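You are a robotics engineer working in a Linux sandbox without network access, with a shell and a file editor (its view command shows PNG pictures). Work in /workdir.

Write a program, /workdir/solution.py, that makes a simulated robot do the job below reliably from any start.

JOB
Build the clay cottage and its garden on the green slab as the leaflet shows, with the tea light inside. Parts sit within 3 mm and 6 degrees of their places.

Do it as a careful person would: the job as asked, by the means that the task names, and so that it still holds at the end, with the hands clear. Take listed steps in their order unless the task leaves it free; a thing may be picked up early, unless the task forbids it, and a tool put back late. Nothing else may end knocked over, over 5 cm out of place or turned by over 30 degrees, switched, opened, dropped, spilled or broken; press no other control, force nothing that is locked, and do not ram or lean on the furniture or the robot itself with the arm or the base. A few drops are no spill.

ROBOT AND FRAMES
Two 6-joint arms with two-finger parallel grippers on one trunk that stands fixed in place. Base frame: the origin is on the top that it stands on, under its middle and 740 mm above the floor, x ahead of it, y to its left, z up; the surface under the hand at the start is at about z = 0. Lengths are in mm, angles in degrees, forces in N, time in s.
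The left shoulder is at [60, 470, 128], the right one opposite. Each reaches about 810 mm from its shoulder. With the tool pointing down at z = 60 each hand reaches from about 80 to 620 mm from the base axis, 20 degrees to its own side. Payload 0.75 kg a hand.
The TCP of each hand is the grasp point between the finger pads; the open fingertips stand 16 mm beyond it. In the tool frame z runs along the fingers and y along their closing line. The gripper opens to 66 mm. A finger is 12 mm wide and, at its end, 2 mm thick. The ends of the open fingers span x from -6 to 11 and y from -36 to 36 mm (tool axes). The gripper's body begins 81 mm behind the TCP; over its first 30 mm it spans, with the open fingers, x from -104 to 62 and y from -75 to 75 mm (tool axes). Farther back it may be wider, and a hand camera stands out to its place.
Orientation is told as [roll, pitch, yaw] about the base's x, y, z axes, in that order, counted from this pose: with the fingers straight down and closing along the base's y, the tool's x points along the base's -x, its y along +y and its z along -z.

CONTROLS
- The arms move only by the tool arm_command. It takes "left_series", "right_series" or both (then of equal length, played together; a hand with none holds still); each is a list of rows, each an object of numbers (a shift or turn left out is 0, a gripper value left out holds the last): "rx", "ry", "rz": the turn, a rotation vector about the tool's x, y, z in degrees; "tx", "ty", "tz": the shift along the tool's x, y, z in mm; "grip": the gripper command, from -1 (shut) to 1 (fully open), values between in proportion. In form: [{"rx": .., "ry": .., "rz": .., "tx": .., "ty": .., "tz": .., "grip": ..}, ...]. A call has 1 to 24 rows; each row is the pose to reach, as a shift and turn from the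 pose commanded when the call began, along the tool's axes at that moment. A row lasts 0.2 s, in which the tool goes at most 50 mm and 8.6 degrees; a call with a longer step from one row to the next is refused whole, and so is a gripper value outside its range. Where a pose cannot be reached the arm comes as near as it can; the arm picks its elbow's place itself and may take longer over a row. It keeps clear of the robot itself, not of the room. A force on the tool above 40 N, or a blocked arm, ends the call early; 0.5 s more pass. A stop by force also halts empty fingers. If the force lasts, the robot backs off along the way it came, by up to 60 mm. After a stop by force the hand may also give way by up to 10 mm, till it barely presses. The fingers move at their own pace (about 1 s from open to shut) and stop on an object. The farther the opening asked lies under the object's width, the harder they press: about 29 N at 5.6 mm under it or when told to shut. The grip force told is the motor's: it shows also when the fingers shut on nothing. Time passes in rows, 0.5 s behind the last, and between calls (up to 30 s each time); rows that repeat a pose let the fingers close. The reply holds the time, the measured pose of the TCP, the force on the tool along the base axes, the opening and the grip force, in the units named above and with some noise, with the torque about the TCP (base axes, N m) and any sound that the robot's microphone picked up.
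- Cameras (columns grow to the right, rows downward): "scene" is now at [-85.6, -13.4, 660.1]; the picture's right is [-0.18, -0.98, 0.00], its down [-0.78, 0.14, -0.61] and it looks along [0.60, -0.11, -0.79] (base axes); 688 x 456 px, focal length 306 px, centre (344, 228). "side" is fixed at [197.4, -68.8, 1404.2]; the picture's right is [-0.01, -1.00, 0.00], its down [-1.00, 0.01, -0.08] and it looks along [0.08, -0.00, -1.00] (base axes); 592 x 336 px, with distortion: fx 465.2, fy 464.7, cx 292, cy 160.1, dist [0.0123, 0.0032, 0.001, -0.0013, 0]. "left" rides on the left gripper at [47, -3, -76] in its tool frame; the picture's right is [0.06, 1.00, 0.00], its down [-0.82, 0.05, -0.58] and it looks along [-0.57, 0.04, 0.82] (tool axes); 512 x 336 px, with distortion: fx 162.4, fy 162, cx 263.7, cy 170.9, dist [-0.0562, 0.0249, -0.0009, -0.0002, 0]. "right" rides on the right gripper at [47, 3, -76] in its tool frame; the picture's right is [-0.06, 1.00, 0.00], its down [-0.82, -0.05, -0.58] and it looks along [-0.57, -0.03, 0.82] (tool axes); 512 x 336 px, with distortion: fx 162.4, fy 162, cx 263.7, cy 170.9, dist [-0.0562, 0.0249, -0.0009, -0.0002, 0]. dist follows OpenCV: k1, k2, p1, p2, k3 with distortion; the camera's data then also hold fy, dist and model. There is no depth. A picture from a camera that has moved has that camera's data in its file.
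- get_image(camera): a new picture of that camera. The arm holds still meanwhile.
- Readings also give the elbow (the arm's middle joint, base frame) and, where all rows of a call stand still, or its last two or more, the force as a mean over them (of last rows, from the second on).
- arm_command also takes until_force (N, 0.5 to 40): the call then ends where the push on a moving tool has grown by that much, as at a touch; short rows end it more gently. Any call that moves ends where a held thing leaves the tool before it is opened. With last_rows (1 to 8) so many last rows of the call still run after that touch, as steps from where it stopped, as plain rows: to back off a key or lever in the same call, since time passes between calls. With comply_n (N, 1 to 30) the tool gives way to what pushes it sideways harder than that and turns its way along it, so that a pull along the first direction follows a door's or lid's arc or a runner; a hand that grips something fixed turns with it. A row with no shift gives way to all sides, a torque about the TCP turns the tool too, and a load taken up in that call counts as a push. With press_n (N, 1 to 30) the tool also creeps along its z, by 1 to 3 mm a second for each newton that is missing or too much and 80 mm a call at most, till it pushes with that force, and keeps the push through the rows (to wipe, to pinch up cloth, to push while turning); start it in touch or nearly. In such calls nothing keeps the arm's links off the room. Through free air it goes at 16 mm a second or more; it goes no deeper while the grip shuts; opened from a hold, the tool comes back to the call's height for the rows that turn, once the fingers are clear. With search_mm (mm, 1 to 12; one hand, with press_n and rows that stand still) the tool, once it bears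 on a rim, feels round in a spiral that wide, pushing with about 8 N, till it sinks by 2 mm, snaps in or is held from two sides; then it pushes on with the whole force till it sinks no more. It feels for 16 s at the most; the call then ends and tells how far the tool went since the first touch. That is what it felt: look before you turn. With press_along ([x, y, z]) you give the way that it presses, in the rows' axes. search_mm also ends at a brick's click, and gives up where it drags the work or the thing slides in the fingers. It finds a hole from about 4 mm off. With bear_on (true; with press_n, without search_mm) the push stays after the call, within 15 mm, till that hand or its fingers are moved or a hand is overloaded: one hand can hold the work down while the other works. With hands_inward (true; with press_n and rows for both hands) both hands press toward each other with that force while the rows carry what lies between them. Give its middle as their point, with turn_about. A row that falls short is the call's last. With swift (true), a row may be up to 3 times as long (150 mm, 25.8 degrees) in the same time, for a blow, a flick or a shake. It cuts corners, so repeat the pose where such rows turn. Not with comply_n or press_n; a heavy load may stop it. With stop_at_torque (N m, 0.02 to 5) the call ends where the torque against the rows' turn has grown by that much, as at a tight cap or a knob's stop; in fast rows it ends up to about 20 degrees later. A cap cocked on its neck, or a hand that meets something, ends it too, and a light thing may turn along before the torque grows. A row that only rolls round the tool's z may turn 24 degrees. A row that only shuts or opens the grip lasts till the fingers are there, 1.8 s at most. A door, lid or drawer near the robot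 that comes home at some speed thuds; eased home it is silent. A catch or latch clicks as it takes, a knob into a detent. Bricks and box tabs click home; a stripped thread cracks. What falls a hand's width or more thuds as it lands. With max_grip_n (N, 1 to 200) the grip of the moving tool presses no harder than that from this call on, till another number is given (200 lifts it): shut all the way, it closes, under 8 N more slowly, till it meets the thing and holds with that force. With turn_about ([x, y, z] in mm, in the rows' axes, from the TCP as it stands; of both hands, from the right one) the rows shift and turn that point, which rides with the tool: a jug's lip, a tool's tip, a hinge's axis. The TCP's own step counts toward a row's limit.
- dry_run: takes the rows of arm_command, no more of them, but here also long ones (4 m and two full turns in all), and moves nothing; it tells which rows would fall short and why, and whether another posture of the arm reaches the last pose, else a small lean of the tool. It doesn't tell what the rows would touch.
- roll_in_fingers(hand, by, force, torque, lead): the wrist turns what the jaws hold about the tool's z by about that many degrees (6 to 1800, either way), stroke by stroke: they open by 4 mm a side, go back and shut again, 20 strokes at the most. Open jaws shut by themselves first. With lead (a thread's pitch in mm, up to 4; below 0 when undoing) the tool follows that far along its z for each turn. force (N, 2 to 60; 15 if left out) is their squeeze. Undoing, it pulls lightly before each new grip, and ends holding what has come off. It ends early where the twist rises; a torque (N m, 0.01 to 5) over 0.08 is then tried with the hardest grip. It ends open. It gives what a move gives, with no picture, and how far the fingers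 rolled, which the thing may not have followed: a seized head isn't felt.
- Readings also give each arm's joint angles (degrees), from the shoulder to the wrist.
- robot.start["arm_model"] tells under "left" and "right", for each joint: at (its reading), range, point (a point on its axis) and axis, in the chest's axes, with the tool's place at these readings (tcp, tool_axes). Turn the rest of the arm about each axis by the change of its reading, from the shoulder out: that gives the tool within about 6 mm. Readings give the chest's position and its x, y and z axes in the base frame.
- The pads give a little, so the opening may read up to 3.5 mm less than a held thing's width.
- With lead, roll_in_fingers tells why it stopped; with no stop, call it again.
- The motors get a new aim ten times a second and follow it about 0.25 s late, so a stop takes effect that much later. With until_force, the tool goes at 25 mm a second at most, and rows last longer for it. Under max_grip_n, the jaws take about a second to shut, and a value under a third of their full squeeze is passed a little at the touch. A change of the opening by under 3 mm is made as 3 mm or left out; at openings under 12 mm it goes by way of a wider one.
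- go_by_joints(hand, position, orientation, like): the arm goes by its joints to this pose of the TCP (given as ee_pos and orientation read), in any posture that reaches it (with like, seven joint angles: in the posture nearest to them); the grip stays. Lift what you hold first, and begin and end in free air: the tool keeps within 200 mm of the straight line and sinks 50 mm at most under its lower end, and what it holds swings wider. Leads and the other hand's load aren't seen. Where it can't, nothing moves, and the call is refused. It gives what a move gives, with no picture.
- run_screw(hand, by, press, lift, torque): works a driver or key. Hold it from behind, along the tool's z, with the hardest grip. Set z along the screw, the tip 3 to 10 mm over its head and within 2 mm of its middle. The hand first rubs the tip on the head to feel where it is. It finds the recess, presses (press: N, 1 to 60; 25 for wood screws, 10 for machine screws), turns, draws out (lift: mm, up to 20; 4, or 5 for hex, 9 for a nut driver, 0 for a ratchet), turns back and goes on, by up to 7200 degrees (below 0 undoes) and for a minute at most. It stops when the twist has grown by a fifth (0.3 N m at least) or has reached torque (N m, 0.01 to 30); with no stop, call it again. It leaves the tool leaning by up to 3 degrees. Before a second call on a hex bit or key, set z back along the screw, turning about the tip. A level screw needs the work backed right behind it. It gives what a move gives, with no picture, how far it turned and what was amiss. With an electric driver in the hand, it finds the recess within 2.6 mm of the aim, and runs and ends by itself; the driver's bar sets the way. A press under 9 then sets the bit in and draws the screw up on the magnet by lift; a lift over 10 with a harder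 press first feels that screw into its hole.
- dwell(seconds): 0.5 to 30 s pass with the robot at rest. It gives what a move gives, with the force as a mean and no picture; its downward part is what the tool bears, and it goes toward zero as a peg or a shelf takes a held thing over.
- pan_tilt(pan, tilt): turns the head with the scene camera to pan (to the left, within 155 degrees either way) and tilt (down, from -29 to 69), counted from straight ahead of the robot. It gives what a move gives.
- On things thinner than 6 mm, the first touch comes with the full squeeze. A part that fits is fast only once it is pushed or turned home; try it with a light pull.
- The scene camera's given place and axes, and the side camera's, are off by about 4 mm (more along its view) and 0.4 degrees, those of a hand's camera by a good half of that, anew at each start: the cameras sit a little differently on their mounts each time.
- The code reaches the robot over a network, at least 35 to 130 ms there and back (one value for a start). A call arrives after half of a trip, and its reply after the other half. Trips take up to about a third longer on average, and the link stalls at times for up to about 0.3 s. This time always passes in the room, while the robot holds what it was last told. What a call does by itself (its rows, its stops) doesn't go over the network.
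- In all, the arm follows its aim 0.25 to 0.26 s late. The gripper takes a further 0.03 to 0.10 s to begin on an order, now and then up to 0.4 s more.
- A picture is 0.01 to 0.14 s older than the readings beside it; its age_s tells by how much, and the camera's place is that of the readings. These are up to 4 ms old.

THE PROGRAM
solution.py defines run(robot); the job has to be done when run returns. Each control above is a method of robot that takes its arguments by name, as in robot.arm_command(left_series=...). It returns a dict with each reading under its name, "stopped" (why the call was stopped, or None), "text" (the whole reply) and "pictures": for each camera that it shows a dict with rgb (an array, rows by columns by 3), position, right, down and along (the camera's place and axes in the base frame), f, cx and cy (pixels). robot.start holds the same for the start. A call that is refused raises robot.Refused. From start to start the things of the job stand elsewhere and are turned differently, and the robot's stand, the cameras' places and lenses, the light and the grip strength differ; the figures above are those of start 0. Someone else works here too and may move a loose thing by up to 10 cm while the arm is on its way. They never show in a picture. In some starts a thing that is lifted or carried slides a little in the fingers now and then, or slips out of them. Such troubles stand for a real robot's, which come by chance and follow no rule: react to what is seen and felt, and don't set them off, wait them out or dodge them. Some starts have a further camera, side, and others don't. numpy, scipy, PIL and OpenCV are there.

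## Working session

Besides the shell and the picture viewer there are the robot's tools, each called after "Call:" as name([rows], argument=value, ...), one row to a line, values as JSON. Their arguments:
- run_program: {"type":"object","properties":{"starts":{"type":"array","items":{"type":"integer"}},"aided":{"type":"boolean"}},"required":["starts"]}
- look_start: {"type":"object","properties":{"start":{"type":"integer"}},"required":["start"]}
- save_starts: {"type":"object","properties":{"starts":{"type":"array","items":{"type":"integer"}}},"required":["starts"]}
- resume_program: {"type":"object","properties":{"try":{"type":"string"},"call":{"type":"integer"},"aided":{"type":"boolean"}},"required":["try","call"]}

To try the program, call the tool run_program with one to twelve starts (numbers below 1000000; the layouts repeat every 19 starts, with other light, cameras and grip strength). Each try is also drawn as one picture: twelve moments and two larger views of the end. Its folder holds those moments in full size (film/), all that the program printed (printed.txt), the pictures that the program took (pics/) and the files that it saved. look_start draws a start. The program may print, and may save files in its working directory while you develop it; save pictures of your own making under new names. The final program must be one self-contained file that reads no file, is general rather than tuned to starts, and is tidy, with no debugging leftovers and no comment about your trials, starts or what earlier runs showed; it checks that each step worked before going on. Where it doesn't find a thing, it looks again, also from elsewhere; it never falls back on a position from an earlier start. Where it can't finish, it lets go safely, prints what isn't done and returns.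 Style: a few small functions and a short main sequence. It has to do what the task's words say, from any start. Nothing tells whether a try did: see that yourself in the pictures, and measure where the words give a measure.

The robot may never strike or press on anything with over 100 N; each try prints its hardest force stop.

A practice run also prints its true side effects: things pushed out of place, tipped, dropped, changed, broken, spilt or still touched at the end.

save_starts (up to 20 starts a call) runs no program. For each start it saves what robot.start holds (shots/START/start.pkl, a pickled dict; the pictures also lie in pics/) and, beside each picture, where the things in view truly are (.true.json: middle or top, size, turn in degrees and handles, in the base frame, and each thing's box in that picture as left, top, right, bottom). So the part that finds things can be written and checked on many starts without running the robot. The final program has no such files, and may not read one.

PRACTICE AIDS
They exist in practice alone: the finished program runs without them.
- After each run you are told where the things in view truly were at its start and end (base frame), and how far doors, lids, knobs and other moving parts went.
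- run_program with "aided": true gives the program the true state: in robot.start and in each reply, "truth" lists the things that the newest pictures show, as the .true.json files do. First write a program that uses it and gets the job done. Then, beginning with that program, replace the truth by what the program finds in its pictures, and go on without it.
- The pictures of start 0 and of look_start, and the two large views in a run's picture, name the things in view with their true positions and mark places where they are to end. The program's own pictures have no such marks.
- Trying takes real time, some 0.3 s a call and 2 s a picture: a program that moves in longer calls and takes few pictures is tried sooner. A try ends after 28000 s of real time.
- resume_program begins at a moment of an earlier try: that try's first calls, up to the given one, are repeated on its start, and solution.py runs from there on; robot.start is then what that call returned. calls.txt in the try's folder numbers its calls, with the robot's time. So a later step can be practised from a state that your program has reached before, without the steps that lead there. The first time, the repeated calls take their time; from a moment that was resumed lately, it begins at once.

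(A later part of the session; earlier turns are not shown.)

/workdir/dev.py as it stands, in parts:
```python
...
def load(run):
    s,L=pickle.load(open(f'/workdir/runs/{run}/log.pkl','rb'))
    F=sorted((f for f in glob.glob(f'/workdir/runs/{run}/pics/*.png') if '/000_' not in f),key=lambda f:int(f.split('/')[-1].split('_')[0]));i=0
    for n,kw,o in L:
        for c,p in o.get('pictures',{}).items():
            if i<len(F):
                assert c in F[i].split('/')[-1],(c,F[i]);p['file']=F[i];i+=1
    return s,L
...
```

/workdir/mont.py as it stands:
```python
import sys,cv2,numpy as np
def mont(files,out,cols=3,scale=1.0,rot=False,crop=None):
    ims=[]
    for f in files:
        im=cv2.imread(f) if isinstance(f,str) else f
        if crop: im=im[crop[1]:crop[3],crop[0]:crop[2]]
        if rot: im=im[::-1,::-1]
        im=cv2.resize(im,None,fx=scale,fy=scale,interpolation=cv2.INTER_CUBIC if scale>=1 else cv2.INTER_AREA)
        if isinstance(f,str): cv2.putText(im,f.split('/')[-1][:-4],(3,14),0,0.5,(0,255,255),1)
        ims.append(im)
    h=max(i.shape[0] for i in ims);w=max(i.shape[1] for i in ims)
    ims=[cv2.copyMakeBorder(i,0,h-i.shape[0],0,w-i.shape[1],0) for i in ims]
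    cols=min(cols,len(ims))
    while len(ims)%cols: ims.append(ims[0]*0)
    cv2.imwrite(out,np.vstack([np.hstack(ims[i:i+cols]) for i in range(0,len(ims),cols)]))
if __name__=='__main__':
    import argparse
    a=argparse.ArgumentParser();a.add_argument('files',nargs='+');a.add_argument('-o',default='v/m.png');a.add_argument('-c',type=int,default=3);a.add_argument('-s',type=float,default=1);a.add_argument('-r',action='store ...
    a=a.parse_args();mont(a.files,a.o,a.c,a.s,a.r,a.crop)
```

```bash
cd /workdir && sed -n 220,340p solution.py; R=runs/029_start386/pics; python3 mont.py $R/247_scene.png $R/300_scene.png $R/350_scene.png $R/370_scene.png $R/419_scene.png $R/472_scene.png -o v/m386.png -c 3 -s 1.6 --crop 150 90 430 290; R=runs/030_start397/pics; python3 mont.py $R/150_left.png $R/154_left.png $R/176_right.png $R/189_right.png -o v/m397.png -c 2 -s 1.3 -r
```

```text
# ---------------------------------------------------------------- the kit

HOUSE = shift(-30, 18)
TRUNK_HOLE = shift(78, 35)
TOADSTOOL_HOLES = [shift(88, -18), shift(-3, -67), shift(-88, -55)]
RACK_SLOTS = [shift(y=y, z=-12) for y in (105, 50, -5, -60, -115)]
BLOCK_HOLES = [shift(0, -35), shift(-28, -85), shift(28, -85)]
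BLOCK_SOCKET = shift(-30, 85)


def slab_faces():
    pockets = [(rect(-87.4, 27.4, y - 4.4, y + 4.4), 11) for y in (-14, 50)]
    pockets += [(oval(*HOUSE[:2, 3], 19.5, n=28), 6), (oval(*TRUNK_HOLE[:2, 3], 7.35), 14)]
    pockets += [(oval(*T[:2, 3], 4.4, n=14), 12) for T in TOADSTOOL_HOLES + [shift(30, -58), shift(86, -58)]]
    stones = [(oval(x, y, 10, 6), "white") for x, y in ((-44, -37), (-39, -53), (-45, -69))]
    return prism(rect(-112.5, 112.5, -82.5, 82.5), -20, 0, "lawn", pockets, stones)


def stand_faces(x, y, paint, pockets=()):
    faces = prism(rect(-x, x, -y, y), -18, 0, "wood", pockets)
    top, _ = faces.pop(5)
    return [(top, paint)] + faces


def wall_faces(windows, doorway=()):
    outline = mirrored([(57, 0), (57, 62), (50.1, 62), (47.7, 57), (47.7, 41), (38.3, 41), (38.3, 57), (35.9, 62)])
    return panel(outline + list(doorway), 8, "cream", [rect(x - 8, x + 8, 31.3, 47.4) for x in windows])


def gable_faces():
    outline = mirrored([(27.3, 0), (27.3, 31), (36.7, 31), (36.7, 0), (46, 0), (46, 48.2), (0, 85)])
    return panel(outline, 8, "cream", [rect(-8, 8, 28.2, 44.3)])


def roof_faces():
    slopes = panel(mirrored([(0, 39.3), (48.5, 0), (54.2, 7.5), (11, 44.3)]), 113.1, "red")
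    ridge = prism(rect(-56.5, 56.5, -11, 11), 44.2, 64, "red", [(rect(19.5, 32.5, -6.5, 6.5), 12)])
    return moved(turn(z=90), slopes) + ridge


def chimney_faces():
    peg = loft([level(rect(-w, w, -w, w), z) for w, z in ((4.6, 0), (6, 2.2), (6, 13))], "brown")
    return peg + prism(rect(-10, 10, -10, 10), 12.3, 32, "brown", [(oval(0, 0, 4.5, n=12), 8)])


def fence_faces():
    picket = panel(mirrored([(4, 12.3), (4, 38.5), (1, 41.6)]), 6, "white")
    faces = [face for x in range(-28, 29, 14) for face in moved(shift(x), picket)]
    for x, z in ((-28, 17.3), (28, 29.3)):
        faces += panel(rect(-27, 27, z, z + 5), 3.7, "white")
        faces += lathe([(2.5, 0), (3.9, 2.2), (3.9, 12.4)], "white", x, 12)
    return faces


class Kind:
    """A sort of thing: its shape, how many turns about z leave it the same, and the tilts in which it may rest."""

    freedom, wobble, faintness = np.ones(6), 0.0, 0.0

    def __init__(self, name, faces, symmetry=1, tilts=(0,)):
        self.name, self.faces, self.solid = name, faces, Solid(faces)
        self.attitudes = [turn(x=tilt) for tilt in tilts]
        self.turns = [turn(z=360 * i / symmetry) for i in range(symmetry)]
        self.round = symmetry == ROUND
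        self.paint = faces[0][1]
        painted = self.solid.corners[self.solid.colours[self.solid.owner] == self.paint]
        self.heart = (painted.min(0) + painted.max(0)) / 2
        self.girth = np.sort(np.ptp(painted, axis=0))[1:].mean() / 2
        self.radius = np.linalg.norm(self.solid.corners - self.heart, axis=1).max()


ROUND = 48
FLAT = (0, 35, 65, 90, 122)
BOARD = Kind("board", prism(rect(-440, 440, -165, 165), -9, 0, "wood"))
SLAB = Kind("slab", slab_faces())
RACK = Kind("rack", stand_faces(70, 140, "pine or cream"), 2)
BLOCK = Kind("block", stand_faces(55, 115, "pine", [(oval(*T[:2, 3], 4.5, n=14), 12) for T in BLOCK_HOLES]
                                  + [(rect(-36.5, -23.5, 78.5, 91.5), 12)]))
DOOR = Kind("door", panel(mirrored([(12, 0), (12, 48), (9.2, 54)]), 8, "blue"), 2, FLAT)
DOOR.attitudes.append(turn(y=90))
LIGHT = Kind("tea light", lathe([(19, 0), (19, 16.4), (17.3, 18)], "white", n=28)
             + lathe([(2.5, 17.5), (3.9, 22.3), (0.7, 34.2)], "flame", n=10), ROUND, (0, 24, 90, 139))
FRONT = Kind("doorway wall", wall_faces([19], [(-27.3, 0), (-27.3, 51.4), (-0.7, 51.4), (-0.7, 0)]),
             1, FLAT + (-35, -65, -90, -122))
BACK = Kind("back wall", wall_faces([-18, 18]), 2, FLAT)
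GABLE = Kind("gable", gable_faces(), 2, FLAT)
ROOF = Kind("roof", roof_faces(), 1, (0, 127, -127))
CHIMNEY = Kind("chimney", chimney_faces(), 4, (0, 90, 180))
TRUNK = Kind("trunk", lathe([(5.6, 0), (6.9, 2.3), (6.9, 48), (3.9, 48.01), (3.9, 60), (2.6, 62.2)], "brown", n=16),
             ROUND, (0, 90))
CHIMNEY.faintness = TRUNK.faintness = 0.11  # From above, brown clay hardly stands out from the wood.
CROWN = Kind("crown", lathe([(14.7, 0), (21.6, 7), (23.4, 15), (22.4, 27), (18.1, 35.2), (9, 42.2)], "leaf", n=24), ROUND)
CROWN.freedom = np.repeat([1, 0], 3)  # Its outline doesn't tell how it is turned.
FENCE = Kind("fence", fence_faces(), 2, FLAT)
TOADSTOOL = Kind("toadstool", lathe([(10.3, 22.2), (11.9, 26.9), (10, 33.5), (4.3, 37.5)], "red")
                 + lathe([(2.3, 0), (3.9, 2.4), (3.9, 23)], "white", n=12), ROUND, (0, 71, 100, 135, 180))
TOADSTOOL.wobble = 1.5  # The pads don't hold its round cap square.
RACK_LOAD = [BACK, FRONT, GABLE, GABLE, DOOR]
FULL_RACK = Kind("rack", RACK.faces + [face for kind, T in zip(RACK_LOAD, RACK_SLOTS) for face in moved(T, kind.faces)])


class Thing:
    """One thing on the table, with its pose once that is known, and the pose in which a hand lost it, if one did."""

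    def __init__(self, kind, T=None):
        self.kind, self.solid, self.freedom, self.T = kind, kind.solid, kind.freedom, T
        self.tries, self.lost = 0, None

    @property
    def middle(self):
        return apply(self.T, self.solid.middle)

    @property
    def heart(self):
        """The middle of what has its main colour."""
        return apply(self.T, self.kind.heart)

    def spans(self, point):
        """Whether the point lies over or under the thing."""
        return (abs(apply(inv(self.T), point)) < self.solid.high)[:2].all()
```

View /workdir/v/m386.png

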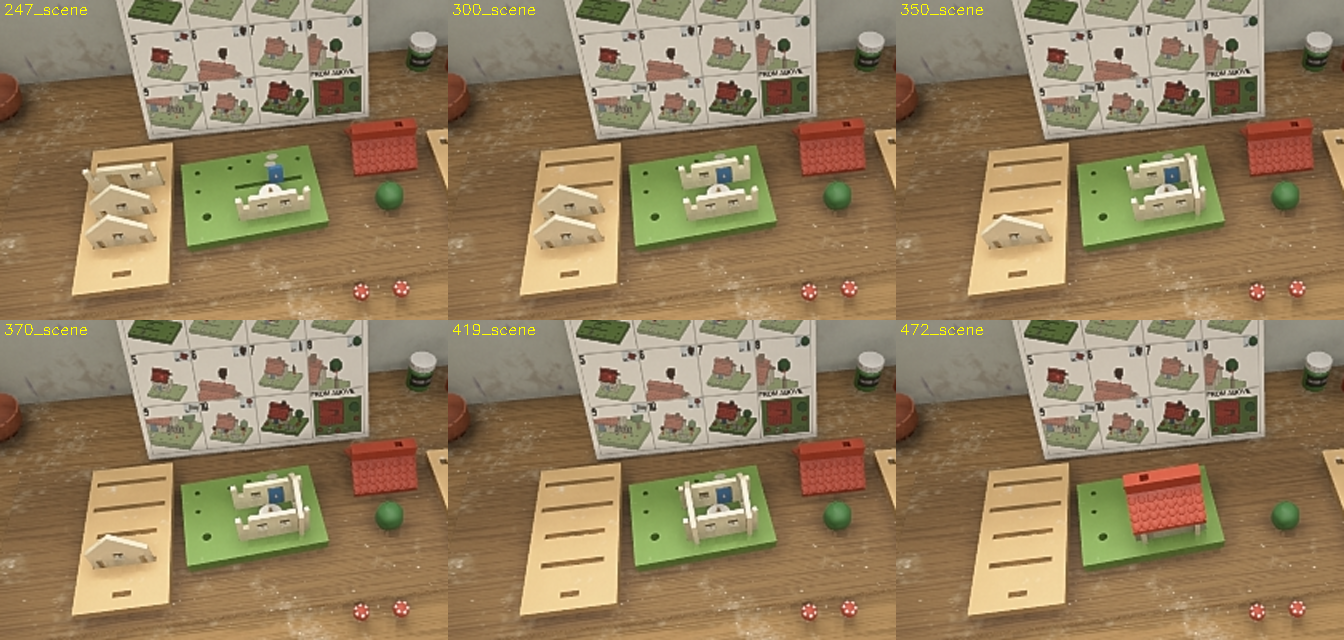

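View /workdir/v/m397.png

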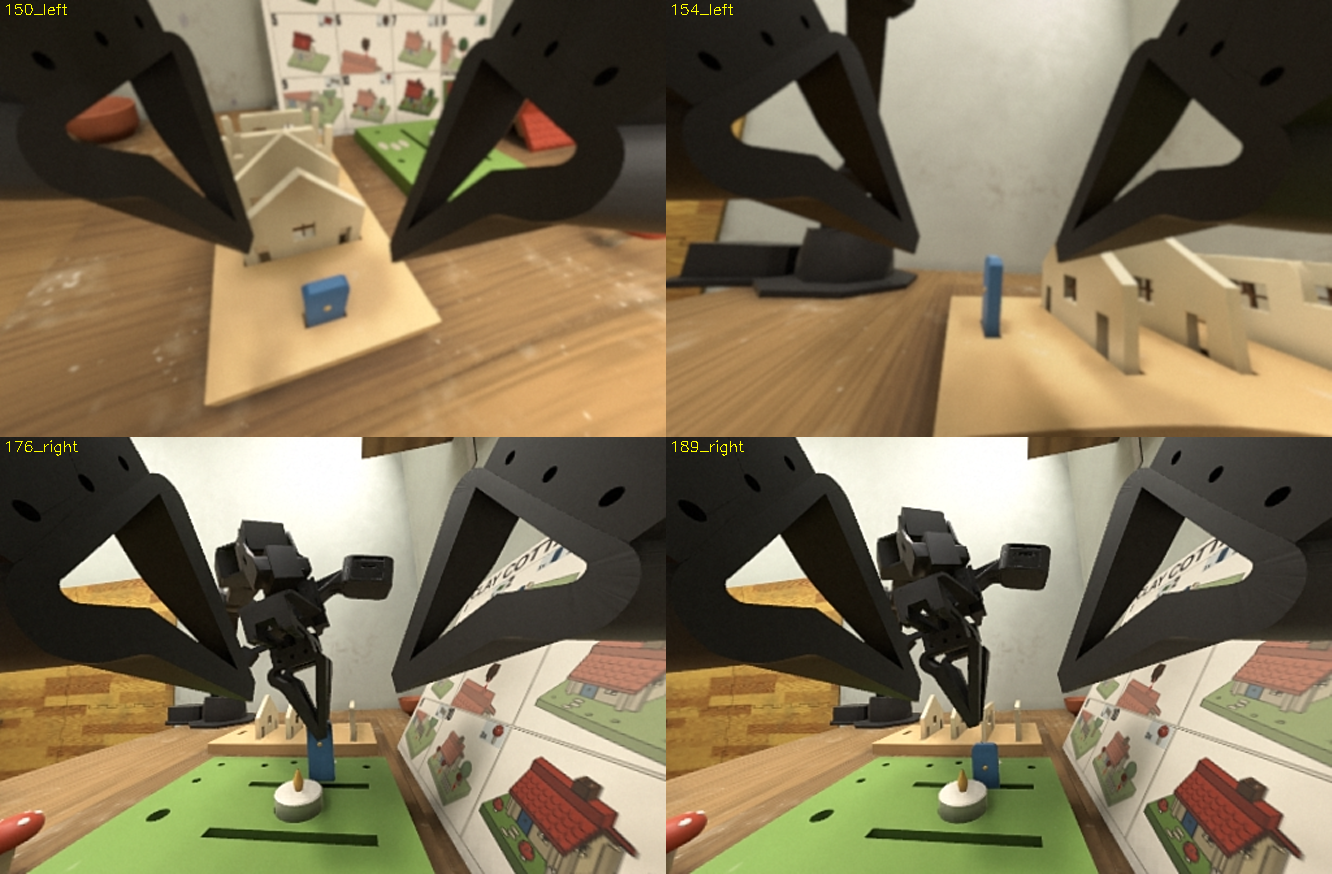

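```bash
cd /workdir && ls runs/030_start397/pics | grep png | sed -n 75,300p | grep left | tr '\n' ' '; python3 - <<'EOF'
import json,glob,cv2,numpy as np
from mont import mont
door=np.array([448,32,45.]); out=[]
for f in sorted(glob.glob('runs/030_start397/pics/*_left.json'))+sorted(glob.glob('runs/030_start397/pics/*_right.json')):
    n=int(f.split('/')[-1][:3])
    if n<195: continue
    j=json.load(open(f)); p=np.array(j['position']); d=door-p
    z=d@j['along']
    if z<40 or p[1]<90: continue
    u=j['cx']+j['f']*(d@j['right'])/z; v=j['cy']+j['f']*(d@j['down'])/z
    if 50<u<460 and 50<v<286: out.append((np.linalg.norm(d)/abs(d[1])*np.linalg.norm(d),f,int(u),int(v)))
out.sort(); ims=[]
for s,f,u,v in out[::3][:8]:
    im=cv2.imread(f[:-4]+'png')[v-45:v+45,u-45:u+45][::-1,::-1]
    im=cv2.resize(im,None,fx=3.5,fy=3.5,interpolation=cv2.INTER_CUBIC); cv2.putText(im,f.split('/')[-1][:-5],(3,14),0,.5,(0,255,255),1); ims.append(im)
mont(ims,'v/door.png',4)
EOF
```

```text
265_left.png 272_left.png 275_left.png 278_left.png 281_left.png 284_left.png 288_left.png 300_left.png 304_left.png 308_left.png 314_left.png 320_left.png 323_left.png 326_left.png 329_left.png 332_left.png 336_left.png 347_left.png 350_left.png 354_left.png 360_left.png 367_left.png 370_left.png 373_left.png 376_left.png 379_left.png 383_left.png 413_left.png 416_left.png 419_left.png 422_left.png 425_left.png 428_left.png 459_left.png 462_left.png 465_left.png 468_left.png 471_left.png 504_left.png 507_left.png 510_left.png 513_left.png 516_left.png 544_left.png 547_left.png 552_left.png 555_left.png 558_left.png 561_left.png 564_left.png 597_left.png 600_left.png 603_left.png 606_left.png 609_left.png 631_left.png 637_left.png 644_left.png 647_left.png 650_left.png 654_left.png 674_left.png 682_left.png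 689_left.png 692_left.png 695_left.png 699_left.png 730_left.png 733_left.png 736_left.png 739_left.png 742_left.png 754_left.png 759_left.png 762_left.png 
```

View /workdir/v/door.png

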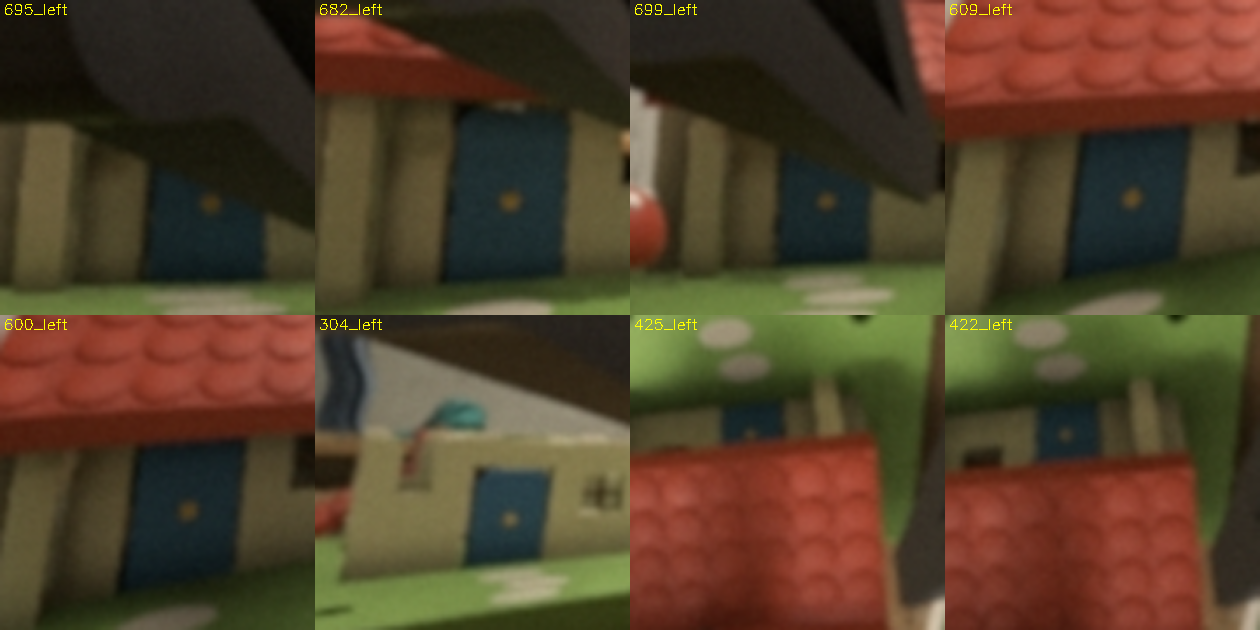

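```bash
cd /workdir && for s in 391 393 395 399; do echo -n "$s: "; ls runs/030_start$s/pics | grep scene.png | tr '\n' ' '; echo; done; grep -n -i -E "open\(|pickle|imwrite|imread|truth|debug|trial|earlier run|start [0-9]" solution.py; grep -n "print(" solution.py; tail -60 solution.py; cmp solution.py runs/030_start399/solution.py && echo same
```

```text
391: 000_scene.png 007_scene.png 099_scene.png 100_scene.png 144_scene.png 195_scene.png 239_scene.png 290_scene.png 344_scene.png 392_scene.png 450_scene.png 517_scene.png 560_scene.png 601_scene.png 642_scene.png 688_scene.png 735_scene.png 746_scene.png 
393: 000_scene.png 007_scene.png 096_scene.png 097_scene.png 138_scene.png 187_scene.png 238_scene.png 280_scene.png 332_scene.png 378_scene.png 432_scene.png 472_scene.png 515_scene.png 526_scene.png 569_scene.png 613_scene.png 658_scene.png 701_scene.png 
395: 000_scene.png 007_scene.png 097_scene.png 098_scene.png 142_scene.png 190_scene.png 241_scene.png 281_scene.png 329_scene.png 379_scene.png 431_scene.png 465_scene.png 503_scene.png 546_scene.png 589_scene.png 634_scene.png 675_scene.png 720_scene.png 
399: 000_scene.png 007_scene.png 099_scene.png 100_scene.png 149_scene.png 200_scene.png 244_scene.png 298_scene.png 348_scene.png 395_scene.png 409_scene.png 465_scene.png 514_scene.png 558_scene.png 597_scene.png 639_scene.png 686_scene.png 732_scene.png 753_scene.png 
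1346:        trial, choices = self.hand_view(arm, self.robot.start["pictures"][arm.name]), []
1349:                trial.T = arm.chain.tool(q) @ arm.lens
1350:                sight = part.middle - trial.T[:3, 3]
1352:                worth = sine * (0.6 + abs(unit(sight) @ closing)) * trial.shows(dots, others).mean() / np.linalg.norm(sight)
1861:                print(f"Trying again: {mishap}.")
1870:                print(f"Looking again: {mishap}.")
1897:        print(f"Stopping: {mishap}.")
1900:    print(f"Not done: {', '.join(missing)}." if missing else "The cottage and its garden are built.")

    def fill(self, seat):
        """Gets a part into a seat, beginning anew from whatever a failed try has left."""
        self.table.false_leads.clear()
        held_for = 0
        for _ in range(12):
            try:
                self.withdraw()
                self.lookout.refresh()
                held_for = held_for + 1 if self.holder else 0
                if held_for == 2:
                    self.put_down()
                    continue
                part = self.holder[0].held if self.holder else self.choose(seat)
                if not self.table.seated(part, seat):
                    self.bring(part, seat)
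                if self.table.seated(part, seat):
                    part.T, self.table.built[seat] = part.twin(seat.T), part
                    return
            except self.mishaps as mishap:
                print(f"Trying again: {mishap}.")
        raise Trouble(f"the {seat.kind.name} could not be put in its place")

    def get_bearings(self):
        for pan, tilt in ((-8, 57), (5, 52), (-20, 52)):
            try:
                self.withdraw()
                return self.lookout.survey(pan, tilt)
            except self.mishaps as mishap:
                print(f"Looking again: {mishap}.")
        raise Trouble("the kit is not to be made out")

    def build(self):
        for _ in range(3):
            if self.table.unfilled():
                for seat in self.table.unfilled():
                    self.fill(seat)
                self.withdraw()
                self.lookout.review()

    def finish(self):
        """Puts down whatever is still held, and takes the hands clear."""
        for _ in range(3):
            with contextlib.suppress(*self.mishaps):
                self.withdraw()
                if not self.holder:
                    return
                self.put_down()


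def run(robot):
    builder = Builder(robot)
    try:
        builder.get_bearings()
        builder.build()
    except builder.mishaps as mishap:
        print(f"Stopping: {mishap}.")
    builder.finish()
    missing = [seat.kind.name for seat in builder.table.unfilled()]
    print(f"Not done: {', '.join(missing)}." if missing else "The cottage and its garden are built.")
same
```

```bash
cd /workdir && A=runs/030_start391/pics; B=runs/030_start393/pics; C=runs/030_start399/pics; D=runs/030_start395/pics; python3 mont.py $A/735_scene.png $A/746_scene.png $B/515_scene.png $B/526_scene.png $C/395_scene.png $C/409_scene.png $D/431_scene.png $D/465_scene.png -o v/m030.png -c 4 -s 1.1 --crop 260 110 600 400; ls $D | grep png | awk -F_ '$1>431 && $1<505' | tr '\n' ' '; python3 mont.py $(ls $D/*.png | awk -F/ '{n=substr($4,1,3)+0; if(n>431&&n<490)print}' | grep -v scene | head -12) -o v/m395.png -c 4 -s 0.7 -r; sed -n 431,466p runs/030_start395/calls.txt | tr '\n' ';'
```

```text
434_right.png 438_right.png 443_right.png 450_right.png 454_left.png 456_right.png 457_left.png 465_scene.png 468_right.png 472_left.png 474_right.png 475_left.png 477_right.png 478_left.png 480_right.png 481_left.png 483_right.png 484_left.png 486_right.png 487_left.png 489_right.png 490_left.png 493_left.png 494_right.png 503_scene.png 431 818.5 s arm_command;432 818.5 s get_image;433 818.6 s get_image;434 821.6 s arm_command;435 821.7 s get_image;436 821.8 s get_image;437 823.9 s arm_command;438 824.0 s get_image;439 824.1 s get_image;440 825.9 s arm_command;441 825.9 s get_image;442 826.0 s get_image;443 828.2 s arm_command;444 828.3 s get_image;445 828.4 s get_image;446 830.5 s arm_command;447 830.6 s get_image;448 830.7 s get_image;449 832.5 s arm_command;450 834.5 s arm_command;451 834.5 s get_image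;452 834.6 s get_image;453 840.0 s arm_command;454 841.0 s arm_command;455 841.8 s go_by_joints;456 843.0 s arm_command;457 848.0 s arm_command;458 851.6 s arm_command;459 852.4 s go_by_joints;460 852.5 s get_image;461 856.0 s arm_command;462 857.0 s dwell;463 857.1 s get_image;464 863.2 s arm_command;465 864.5 s arm_command;466 865.6 s dwell;
```

View /workdir/v/m030.png

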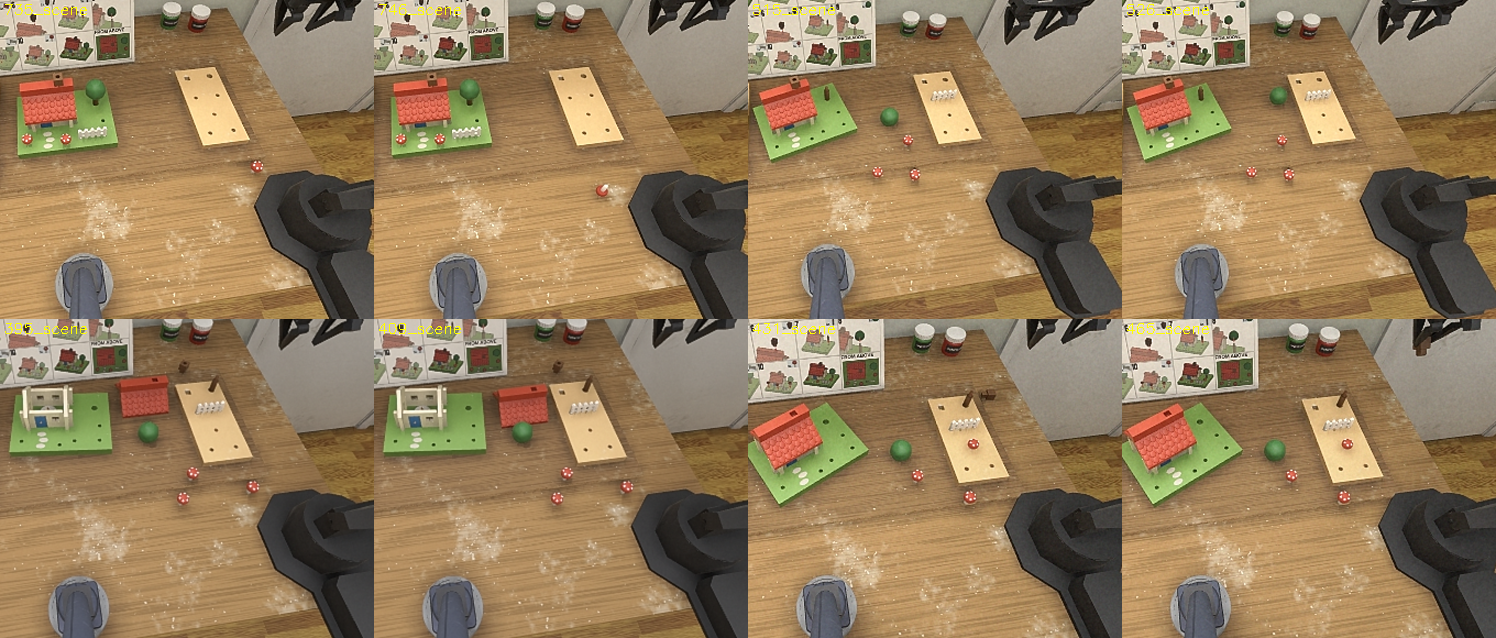

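View /workdir/v/m395.png

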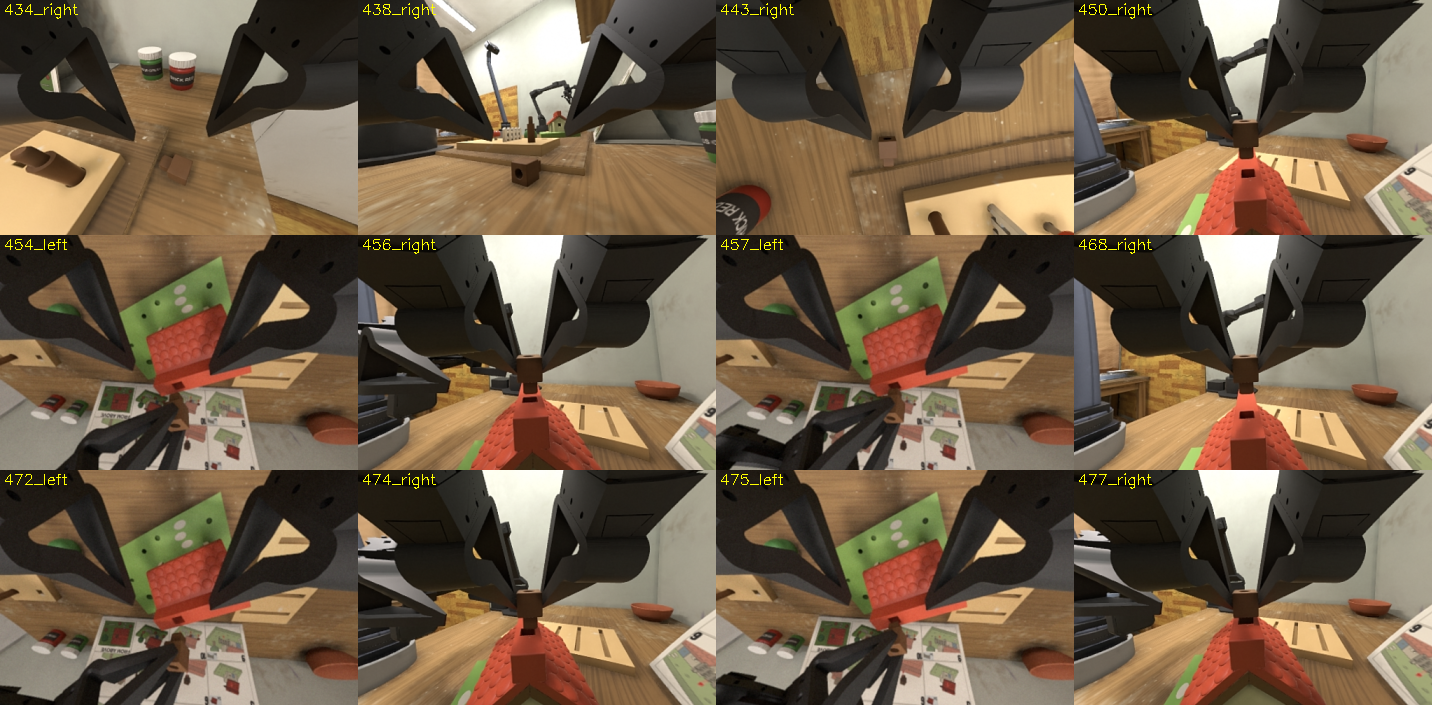

